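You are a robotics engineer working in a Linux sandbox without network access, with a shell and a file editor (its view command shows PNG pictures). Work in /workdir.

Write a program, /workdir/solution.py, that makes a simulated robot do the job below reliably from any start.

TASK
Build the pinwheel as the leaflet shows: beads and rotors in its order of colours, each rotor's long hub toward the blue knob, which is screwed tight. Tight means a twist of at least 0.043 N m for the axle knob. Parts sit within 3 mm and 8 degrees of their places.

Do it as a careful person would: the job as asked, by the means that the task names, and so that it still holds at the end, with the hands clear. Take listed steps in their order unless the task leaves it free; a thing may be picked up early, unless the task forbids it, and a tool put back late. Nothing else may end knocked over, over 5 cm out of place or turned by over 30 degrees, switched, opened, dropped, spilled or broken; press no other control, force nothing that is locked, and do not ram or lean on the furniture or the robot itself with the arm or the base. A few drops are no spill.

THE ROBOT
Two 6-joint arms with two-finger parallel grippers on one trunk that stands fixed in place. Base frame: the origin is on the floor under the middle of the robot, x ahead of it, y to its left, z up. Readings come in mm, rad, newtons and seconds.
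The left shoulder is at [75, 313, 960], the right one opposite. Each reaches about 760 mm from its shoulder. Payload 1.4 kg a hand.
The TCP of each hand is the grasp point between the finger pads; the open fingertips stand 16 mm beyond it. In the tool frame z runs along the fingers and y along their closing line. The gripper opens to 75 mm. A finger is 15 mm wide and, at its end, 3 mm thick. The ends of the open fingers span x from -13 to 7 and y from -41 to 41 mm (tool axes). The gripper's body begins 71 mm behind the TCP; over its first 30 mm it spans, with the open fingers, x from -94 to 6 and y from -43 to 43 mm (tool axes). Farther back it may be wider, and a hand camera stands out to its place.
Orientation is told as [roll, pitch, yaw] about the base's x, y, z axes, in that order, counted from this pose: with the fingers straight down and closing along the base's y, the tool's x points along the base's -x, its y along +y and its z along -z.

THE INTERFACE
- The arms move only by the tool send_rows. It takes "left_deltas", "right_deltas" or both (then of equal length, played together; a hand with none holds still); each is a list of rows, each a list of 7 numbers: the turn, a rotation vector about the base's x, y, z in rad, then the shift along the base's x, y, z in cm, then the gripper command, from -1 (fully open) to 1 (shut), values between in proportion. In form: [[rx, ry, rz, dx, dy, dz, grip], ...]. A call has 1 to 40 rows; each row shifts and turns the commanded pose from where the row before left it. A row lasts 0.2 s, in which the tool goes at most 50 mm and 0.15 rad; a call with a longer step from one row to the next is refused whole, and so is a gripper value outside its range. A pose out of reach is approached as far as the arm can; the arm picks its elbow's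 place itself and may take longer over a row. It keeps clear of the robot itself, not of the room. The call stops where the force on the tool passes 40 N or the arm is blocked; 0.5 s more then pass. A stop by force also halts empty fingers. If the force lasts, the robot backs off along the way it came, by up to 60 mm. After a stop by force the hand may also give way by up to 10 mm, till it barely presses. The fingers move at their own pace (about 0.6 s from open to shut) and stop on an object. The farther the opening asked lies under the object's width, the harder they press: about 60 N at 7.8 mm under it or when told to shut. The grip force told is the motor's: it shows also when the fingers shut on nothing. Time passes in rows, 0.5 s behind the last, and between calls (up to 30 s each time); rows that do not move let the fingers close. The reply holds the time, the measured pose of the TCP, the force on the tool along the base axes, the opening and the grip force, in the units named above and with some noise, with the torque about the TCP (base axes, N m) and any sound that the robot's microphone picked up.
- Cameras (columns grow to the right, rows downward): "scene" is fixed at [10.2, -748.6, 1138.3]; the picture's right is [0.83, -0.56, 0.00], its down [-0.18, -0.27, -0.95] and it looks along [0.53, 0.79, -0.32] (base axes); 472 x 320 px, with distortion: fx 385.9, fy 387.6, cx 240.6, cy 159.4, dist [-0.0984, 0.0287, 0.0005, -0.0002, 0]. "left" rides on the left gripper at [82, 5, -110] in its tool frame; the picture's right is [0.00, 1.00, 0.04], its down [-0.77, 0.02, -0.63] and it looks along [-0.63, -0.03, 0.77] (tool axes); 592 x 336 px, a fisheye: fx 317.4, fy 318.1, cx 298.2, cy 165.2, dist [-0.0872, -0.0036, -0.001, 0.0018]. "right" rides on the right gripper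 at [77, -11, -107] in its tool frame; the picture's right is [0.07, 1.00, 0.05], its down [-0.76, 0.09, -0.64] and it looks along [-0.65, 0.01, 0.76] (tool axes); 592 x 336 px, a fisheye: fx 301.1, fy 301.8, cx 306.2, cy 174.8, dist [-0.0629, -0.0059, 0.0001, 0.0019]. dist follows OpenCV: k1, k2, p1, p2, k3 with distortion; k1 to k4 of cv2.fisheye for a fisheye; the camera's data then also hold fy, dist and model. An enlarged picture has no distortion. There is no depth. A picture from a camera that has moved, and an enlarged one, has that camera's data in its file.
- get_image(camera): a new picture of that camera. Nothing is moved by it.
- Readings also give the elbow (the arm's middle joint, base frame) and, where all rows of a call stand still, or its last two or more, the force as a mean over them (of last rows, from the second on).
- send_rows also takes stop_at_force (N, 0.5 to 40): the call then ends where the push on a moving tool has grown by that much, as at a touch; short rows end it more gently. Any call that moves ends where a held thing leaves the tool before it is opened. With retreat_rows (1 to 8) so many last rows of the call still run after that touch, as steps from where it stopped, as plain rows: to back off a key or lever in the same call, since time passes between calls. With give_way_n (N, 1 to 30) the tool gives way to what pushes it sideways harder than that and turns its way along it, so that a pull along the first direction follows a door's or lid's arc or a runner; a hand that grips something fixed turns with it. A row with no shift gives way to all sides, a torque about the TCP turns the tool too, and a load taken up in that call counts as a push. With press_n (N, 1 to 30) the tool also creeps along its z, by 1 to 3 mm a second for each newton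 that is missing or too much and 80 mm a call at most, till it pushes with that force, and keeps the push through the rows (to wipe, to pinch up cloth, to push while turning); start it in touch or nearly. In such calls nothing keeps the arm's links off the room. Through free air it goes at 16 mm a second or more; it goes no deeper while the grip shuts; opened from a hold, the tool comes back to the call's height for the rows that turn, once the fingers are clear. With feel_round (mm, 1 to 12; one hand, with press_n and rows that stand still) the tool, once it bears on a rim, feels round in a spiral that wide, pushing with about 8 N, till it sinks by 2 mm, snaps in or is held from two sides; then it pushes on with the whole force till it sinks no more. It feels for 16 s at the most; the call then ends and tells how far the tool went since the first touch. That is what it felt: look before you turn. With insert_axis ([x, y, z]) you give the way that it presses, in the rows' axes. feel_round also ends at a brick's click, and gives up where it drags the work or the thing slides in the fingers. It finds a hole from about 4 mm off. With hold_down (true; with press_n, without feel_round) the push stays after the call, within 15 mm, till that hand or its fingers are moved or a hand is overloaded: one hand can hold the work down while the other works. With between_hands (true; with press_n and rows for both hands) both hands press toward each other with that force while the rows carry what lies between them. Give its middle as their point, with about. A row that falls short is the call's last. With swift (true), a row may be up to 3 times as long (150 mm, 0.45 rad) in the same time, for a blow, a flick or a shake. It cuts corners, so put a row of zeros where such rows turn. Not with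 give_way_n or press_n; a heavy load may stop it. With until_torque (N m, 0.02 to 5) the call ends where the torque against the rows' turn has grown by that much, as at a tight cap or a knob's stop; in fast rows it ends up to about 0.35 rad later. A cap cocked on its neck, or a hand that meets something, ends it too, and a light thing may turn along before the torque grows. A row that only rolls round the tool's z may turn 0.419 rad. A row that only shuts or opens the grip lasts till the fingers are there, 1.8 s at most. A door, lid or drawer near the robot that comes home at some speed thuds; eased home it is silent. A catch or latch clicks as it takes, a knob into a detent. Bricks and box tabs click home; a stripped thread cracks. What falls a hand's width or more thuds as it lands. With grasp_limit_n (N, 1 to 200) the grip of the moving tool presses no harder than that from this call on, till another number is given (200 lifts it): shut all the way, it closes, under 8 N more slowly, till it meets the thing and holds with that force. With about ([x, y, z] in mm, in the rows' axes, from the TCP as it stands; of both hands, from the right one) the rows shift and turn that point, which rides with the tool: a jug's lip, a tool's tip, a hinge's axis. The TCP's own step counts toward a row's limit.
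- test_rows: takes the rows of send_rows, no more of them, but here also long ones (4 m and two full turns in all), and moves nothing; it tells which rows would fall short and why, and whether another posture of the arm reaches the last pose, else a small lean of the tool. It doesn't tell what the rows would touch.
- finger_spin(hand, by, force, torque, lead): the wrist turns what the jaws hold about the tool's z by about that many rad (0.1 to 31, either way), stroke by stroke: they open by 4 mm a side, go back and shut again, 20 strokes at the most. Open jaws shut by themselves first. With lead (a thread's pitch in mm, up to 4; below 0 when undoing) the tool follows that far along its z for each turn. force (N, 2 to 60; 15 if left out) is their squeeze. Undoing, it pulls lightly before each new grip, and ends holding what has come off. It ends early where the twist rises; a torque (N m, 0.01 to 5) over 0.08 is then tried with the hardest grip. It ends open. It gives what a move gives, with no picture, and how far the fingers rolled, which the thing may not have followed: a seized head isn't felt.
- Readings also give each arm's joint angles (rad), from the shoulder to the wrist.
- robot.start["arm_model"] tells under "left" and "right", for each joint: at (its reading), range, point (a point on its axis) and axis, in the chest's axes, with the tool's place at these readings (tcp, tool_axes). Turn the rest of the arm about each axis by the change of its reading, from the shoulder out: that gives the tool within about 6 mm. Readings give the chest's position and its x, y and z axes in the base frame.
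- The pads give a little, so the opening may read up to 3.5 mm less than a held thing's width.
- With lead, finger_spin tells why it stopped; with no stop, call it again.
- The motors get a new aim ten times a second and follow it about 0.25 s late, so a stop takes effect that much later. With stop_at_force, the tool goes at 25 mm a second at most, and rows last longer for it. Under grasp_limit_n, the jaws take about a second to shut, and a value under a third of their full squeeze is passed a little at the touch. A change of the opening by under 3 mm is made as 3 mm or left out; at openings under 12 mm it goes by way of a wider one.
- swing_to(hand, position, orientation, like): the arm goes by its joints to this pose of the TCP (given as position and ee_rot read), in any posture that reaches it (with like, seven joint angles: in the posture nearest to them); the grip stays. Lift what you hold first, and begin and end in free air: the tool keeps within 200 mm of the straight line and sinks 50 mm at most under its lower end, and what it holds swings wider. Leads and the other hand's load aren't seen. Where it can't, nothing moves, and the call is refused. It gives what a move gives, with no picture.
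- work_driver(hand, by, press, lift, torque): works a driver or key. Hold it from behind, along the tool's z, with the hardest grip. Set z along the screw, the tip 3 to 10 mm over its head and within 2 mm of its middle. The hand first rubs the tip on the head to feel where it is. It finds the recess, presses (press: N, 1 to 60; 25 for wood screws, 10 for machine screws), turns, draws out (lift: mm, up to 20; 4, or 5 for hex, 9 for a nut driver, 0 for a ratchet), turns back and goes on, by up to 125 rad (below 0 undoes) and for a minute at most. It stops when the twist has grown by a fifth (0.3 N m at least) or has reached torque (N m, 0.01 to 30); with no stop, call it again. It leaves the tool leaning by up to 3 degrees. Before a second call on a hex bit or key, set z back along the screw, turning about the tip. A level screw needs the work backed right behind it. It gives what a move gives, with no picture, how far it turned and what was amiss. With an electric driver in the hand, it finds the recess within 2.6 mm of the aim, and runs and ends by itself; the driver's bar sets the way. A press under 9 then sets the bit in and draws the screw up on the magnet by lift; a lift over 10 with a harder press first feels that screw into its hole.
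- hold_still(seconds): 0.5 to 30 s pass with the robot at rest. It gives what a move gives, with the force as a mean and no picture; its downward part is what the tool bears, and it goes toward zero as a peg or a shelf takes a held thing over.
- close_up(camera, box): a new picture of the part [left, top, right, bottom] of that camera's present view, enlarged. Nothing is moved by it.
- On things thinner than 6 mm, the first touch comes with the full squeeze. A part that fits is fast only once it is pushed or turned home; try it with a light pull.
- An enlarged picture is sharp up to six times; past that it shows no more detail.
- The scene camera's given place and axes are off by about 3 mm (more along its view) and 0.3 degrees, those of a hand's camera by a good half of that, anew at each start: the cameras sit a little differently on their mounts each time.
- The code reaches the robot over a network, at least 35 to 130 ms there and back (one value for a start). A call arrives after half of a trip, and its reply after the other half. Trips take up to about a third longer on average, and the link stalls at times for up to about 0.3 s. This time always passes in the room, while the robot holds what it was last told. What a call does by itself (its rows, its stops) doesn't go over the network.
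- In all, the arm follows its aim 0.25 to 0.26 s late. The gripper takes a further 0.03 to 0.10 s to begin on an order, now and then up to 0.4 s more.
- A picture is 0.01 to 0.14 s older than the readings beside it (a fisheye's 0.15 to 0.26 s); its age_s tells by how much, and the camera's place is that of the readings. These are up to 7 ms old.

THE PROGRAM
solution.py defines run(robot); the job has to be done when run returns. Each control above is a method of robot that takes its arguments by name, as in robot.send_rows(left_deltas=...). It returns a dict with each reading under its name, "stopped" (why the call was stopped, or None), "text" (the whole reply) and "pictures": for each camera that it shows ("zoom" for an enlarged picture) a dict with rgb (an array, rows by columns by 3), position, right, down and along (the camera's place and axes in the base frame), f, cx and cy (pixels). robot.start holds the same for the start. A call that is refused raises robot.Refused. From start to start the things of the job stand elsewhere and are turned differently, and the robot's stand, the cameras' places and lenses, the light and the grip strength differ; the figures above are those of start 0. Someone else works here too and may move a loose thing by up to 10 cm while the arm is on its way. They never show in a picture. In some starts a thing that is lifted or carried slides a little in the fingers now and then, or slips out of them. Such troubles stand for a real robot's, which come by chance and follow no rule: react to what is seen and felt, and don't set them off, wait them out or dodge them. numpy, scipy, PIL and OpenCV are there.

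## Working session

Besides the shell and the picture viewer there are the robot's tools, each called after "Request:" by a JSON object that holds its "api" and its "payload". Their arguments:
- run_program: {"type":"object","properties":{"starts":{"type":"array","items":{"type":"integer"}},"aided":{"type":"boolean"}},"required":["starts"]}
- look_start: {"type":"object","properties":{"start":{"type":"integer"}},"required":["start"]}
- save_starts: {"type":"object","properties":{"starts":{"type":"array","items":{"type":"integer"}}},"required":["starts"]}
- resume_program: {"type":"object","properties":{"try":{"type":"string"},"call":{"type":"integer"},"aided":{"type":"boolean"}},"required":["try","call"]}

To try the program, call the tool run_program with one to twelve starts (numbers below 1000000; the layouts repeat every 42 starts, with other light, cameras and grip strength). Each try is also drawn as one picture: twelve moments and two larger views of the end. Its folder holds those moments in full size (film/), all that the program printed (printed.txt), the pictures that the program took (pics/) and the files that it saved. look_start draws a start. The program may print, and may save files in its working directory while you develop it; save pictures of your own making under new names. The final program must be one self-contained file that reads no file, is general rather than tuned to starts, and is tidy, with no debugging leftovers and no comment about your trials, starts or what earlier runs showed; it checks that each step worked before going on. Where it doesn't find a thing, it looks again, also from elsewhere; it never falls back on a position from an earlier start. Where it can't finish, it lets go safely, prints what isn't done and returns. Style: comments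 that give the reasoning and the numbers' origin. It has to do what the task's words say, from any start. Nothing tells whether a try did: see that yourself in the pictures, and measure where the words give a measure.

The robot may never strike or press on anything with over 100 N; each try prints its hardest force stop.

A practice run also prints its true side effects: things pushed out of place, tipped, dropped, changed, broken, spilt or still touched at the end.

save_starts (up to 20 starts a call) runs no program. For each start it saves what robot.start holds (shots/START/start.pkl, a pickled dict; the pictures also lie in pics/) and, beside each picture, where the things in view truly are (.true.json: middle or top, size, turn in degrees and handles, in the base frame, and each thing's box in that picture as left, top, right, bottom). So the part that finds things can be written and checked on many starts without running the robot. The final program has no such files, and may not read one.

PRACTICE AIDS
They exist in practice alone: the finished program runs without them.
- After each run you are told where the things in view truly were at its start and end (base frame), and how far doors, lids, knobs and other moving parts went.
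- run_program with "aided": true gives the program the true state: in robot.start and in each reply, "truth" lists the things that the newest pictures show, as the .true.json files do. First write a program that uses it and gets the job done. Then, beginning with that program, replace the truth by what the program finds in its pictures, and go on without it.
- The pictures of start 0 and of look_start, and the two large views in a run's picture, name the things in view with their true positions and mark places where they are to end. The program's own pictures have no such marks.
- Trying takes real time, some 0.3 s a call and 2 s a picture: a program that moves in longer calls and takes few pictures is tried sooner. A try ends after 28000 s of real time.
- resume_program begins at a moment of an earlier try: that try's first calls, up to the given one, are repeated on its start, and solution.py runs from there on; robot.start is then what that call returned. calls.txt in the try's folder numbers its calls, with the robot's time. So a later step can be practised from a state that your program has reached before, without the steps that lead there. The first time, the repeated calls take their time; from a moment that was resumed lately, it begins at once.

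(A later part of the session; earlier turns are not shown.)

View /tmp/chk3.png

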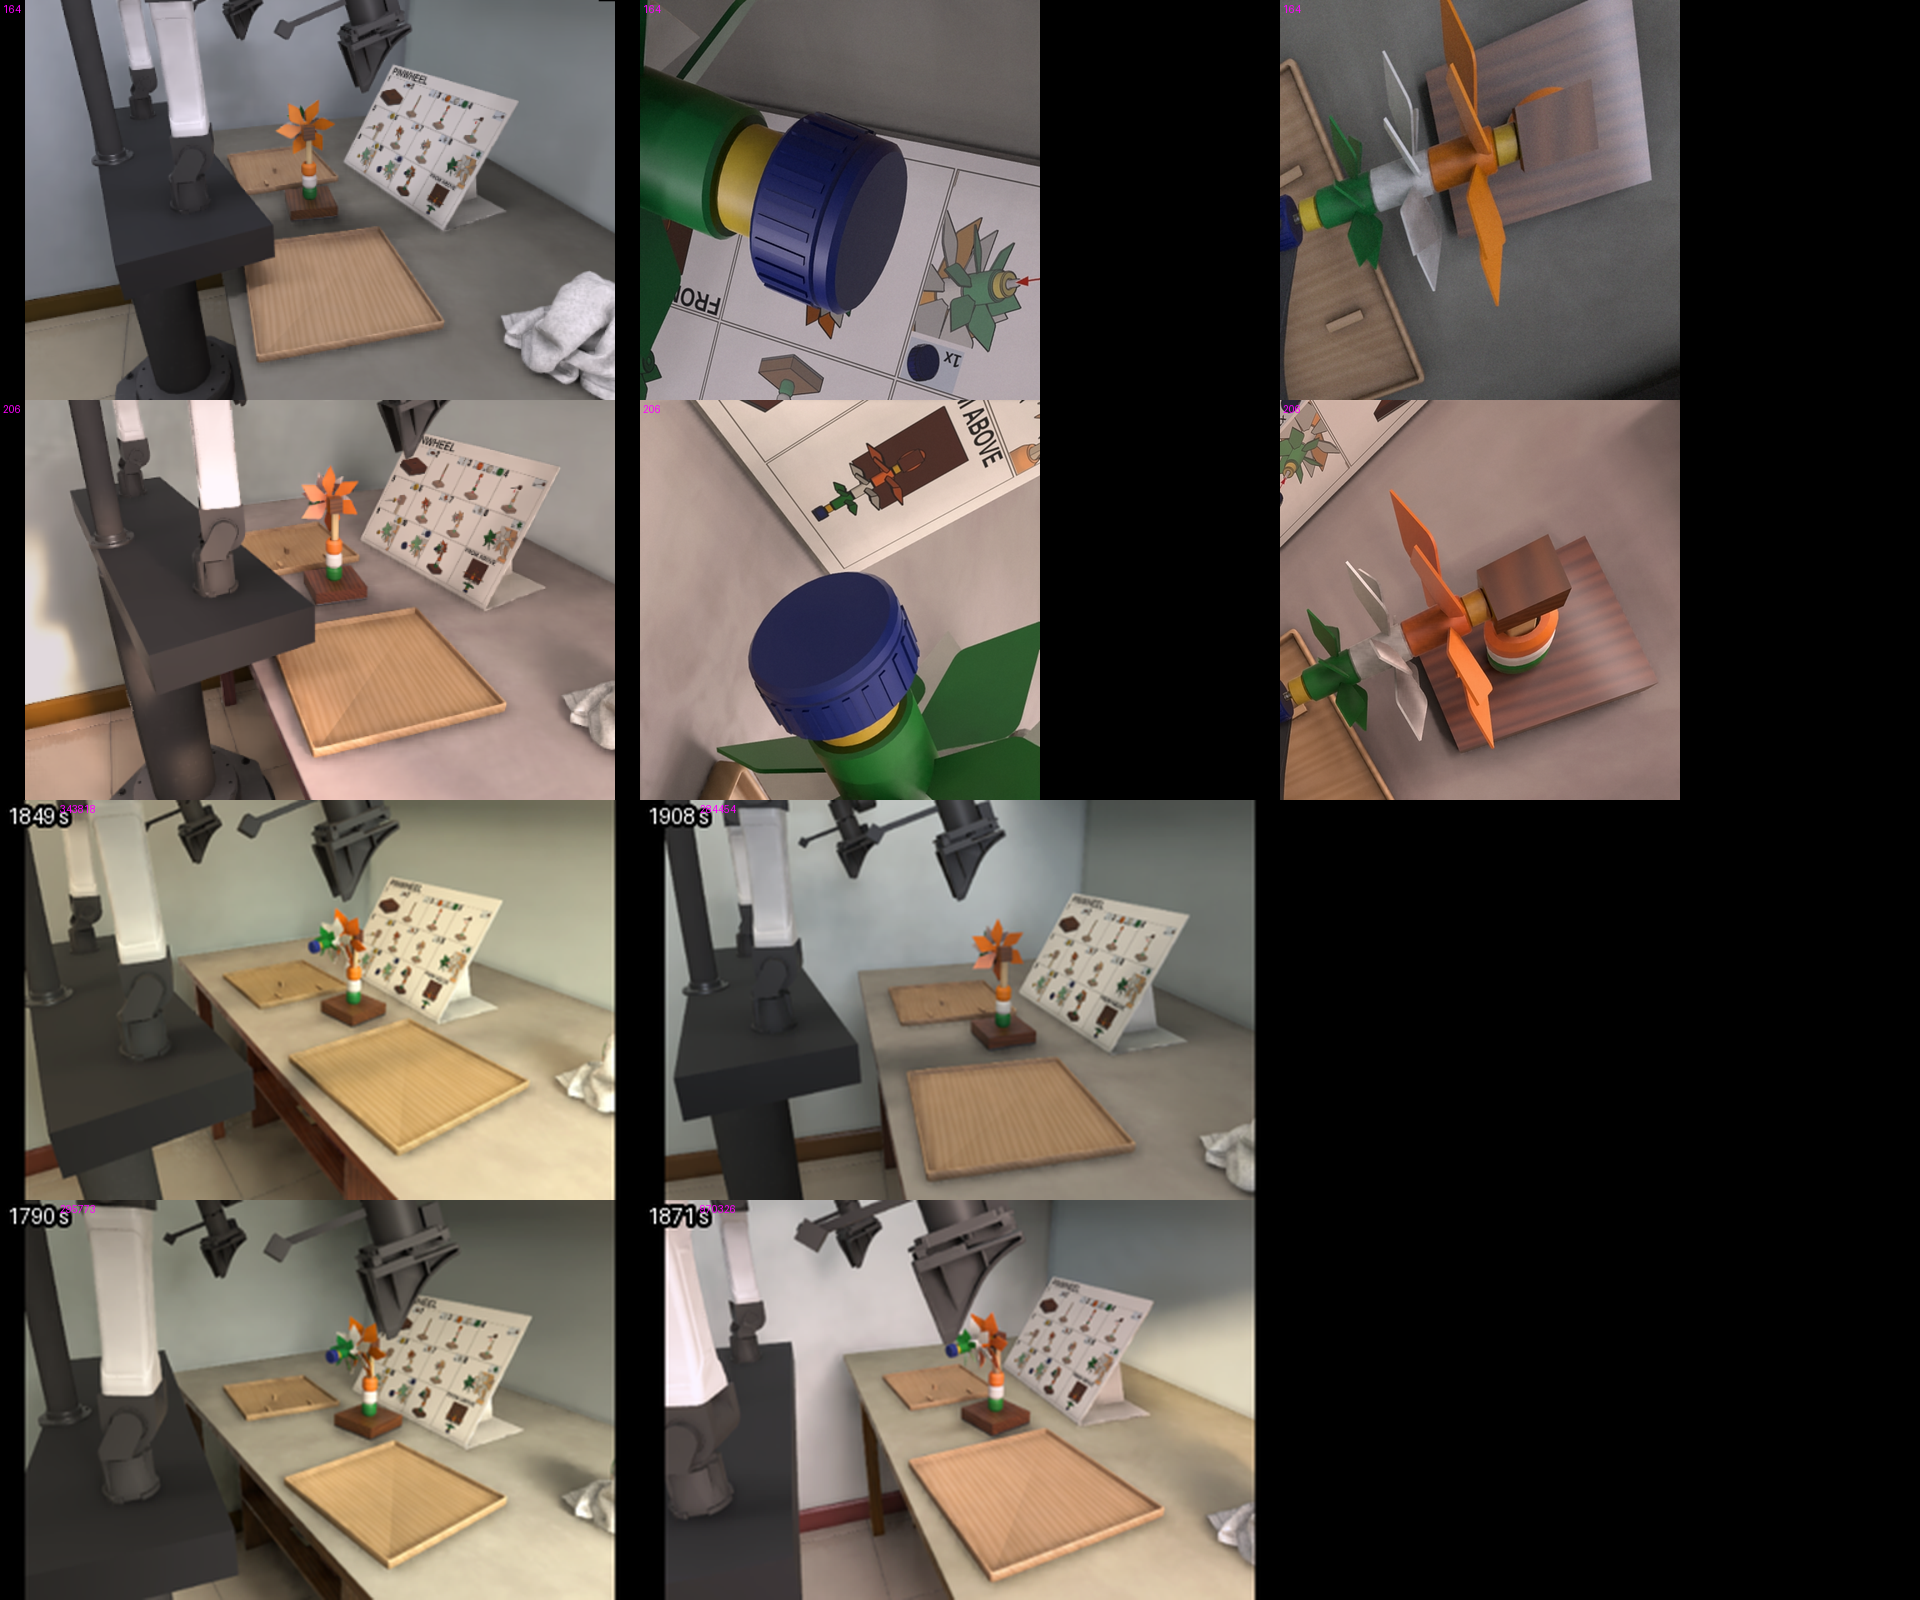

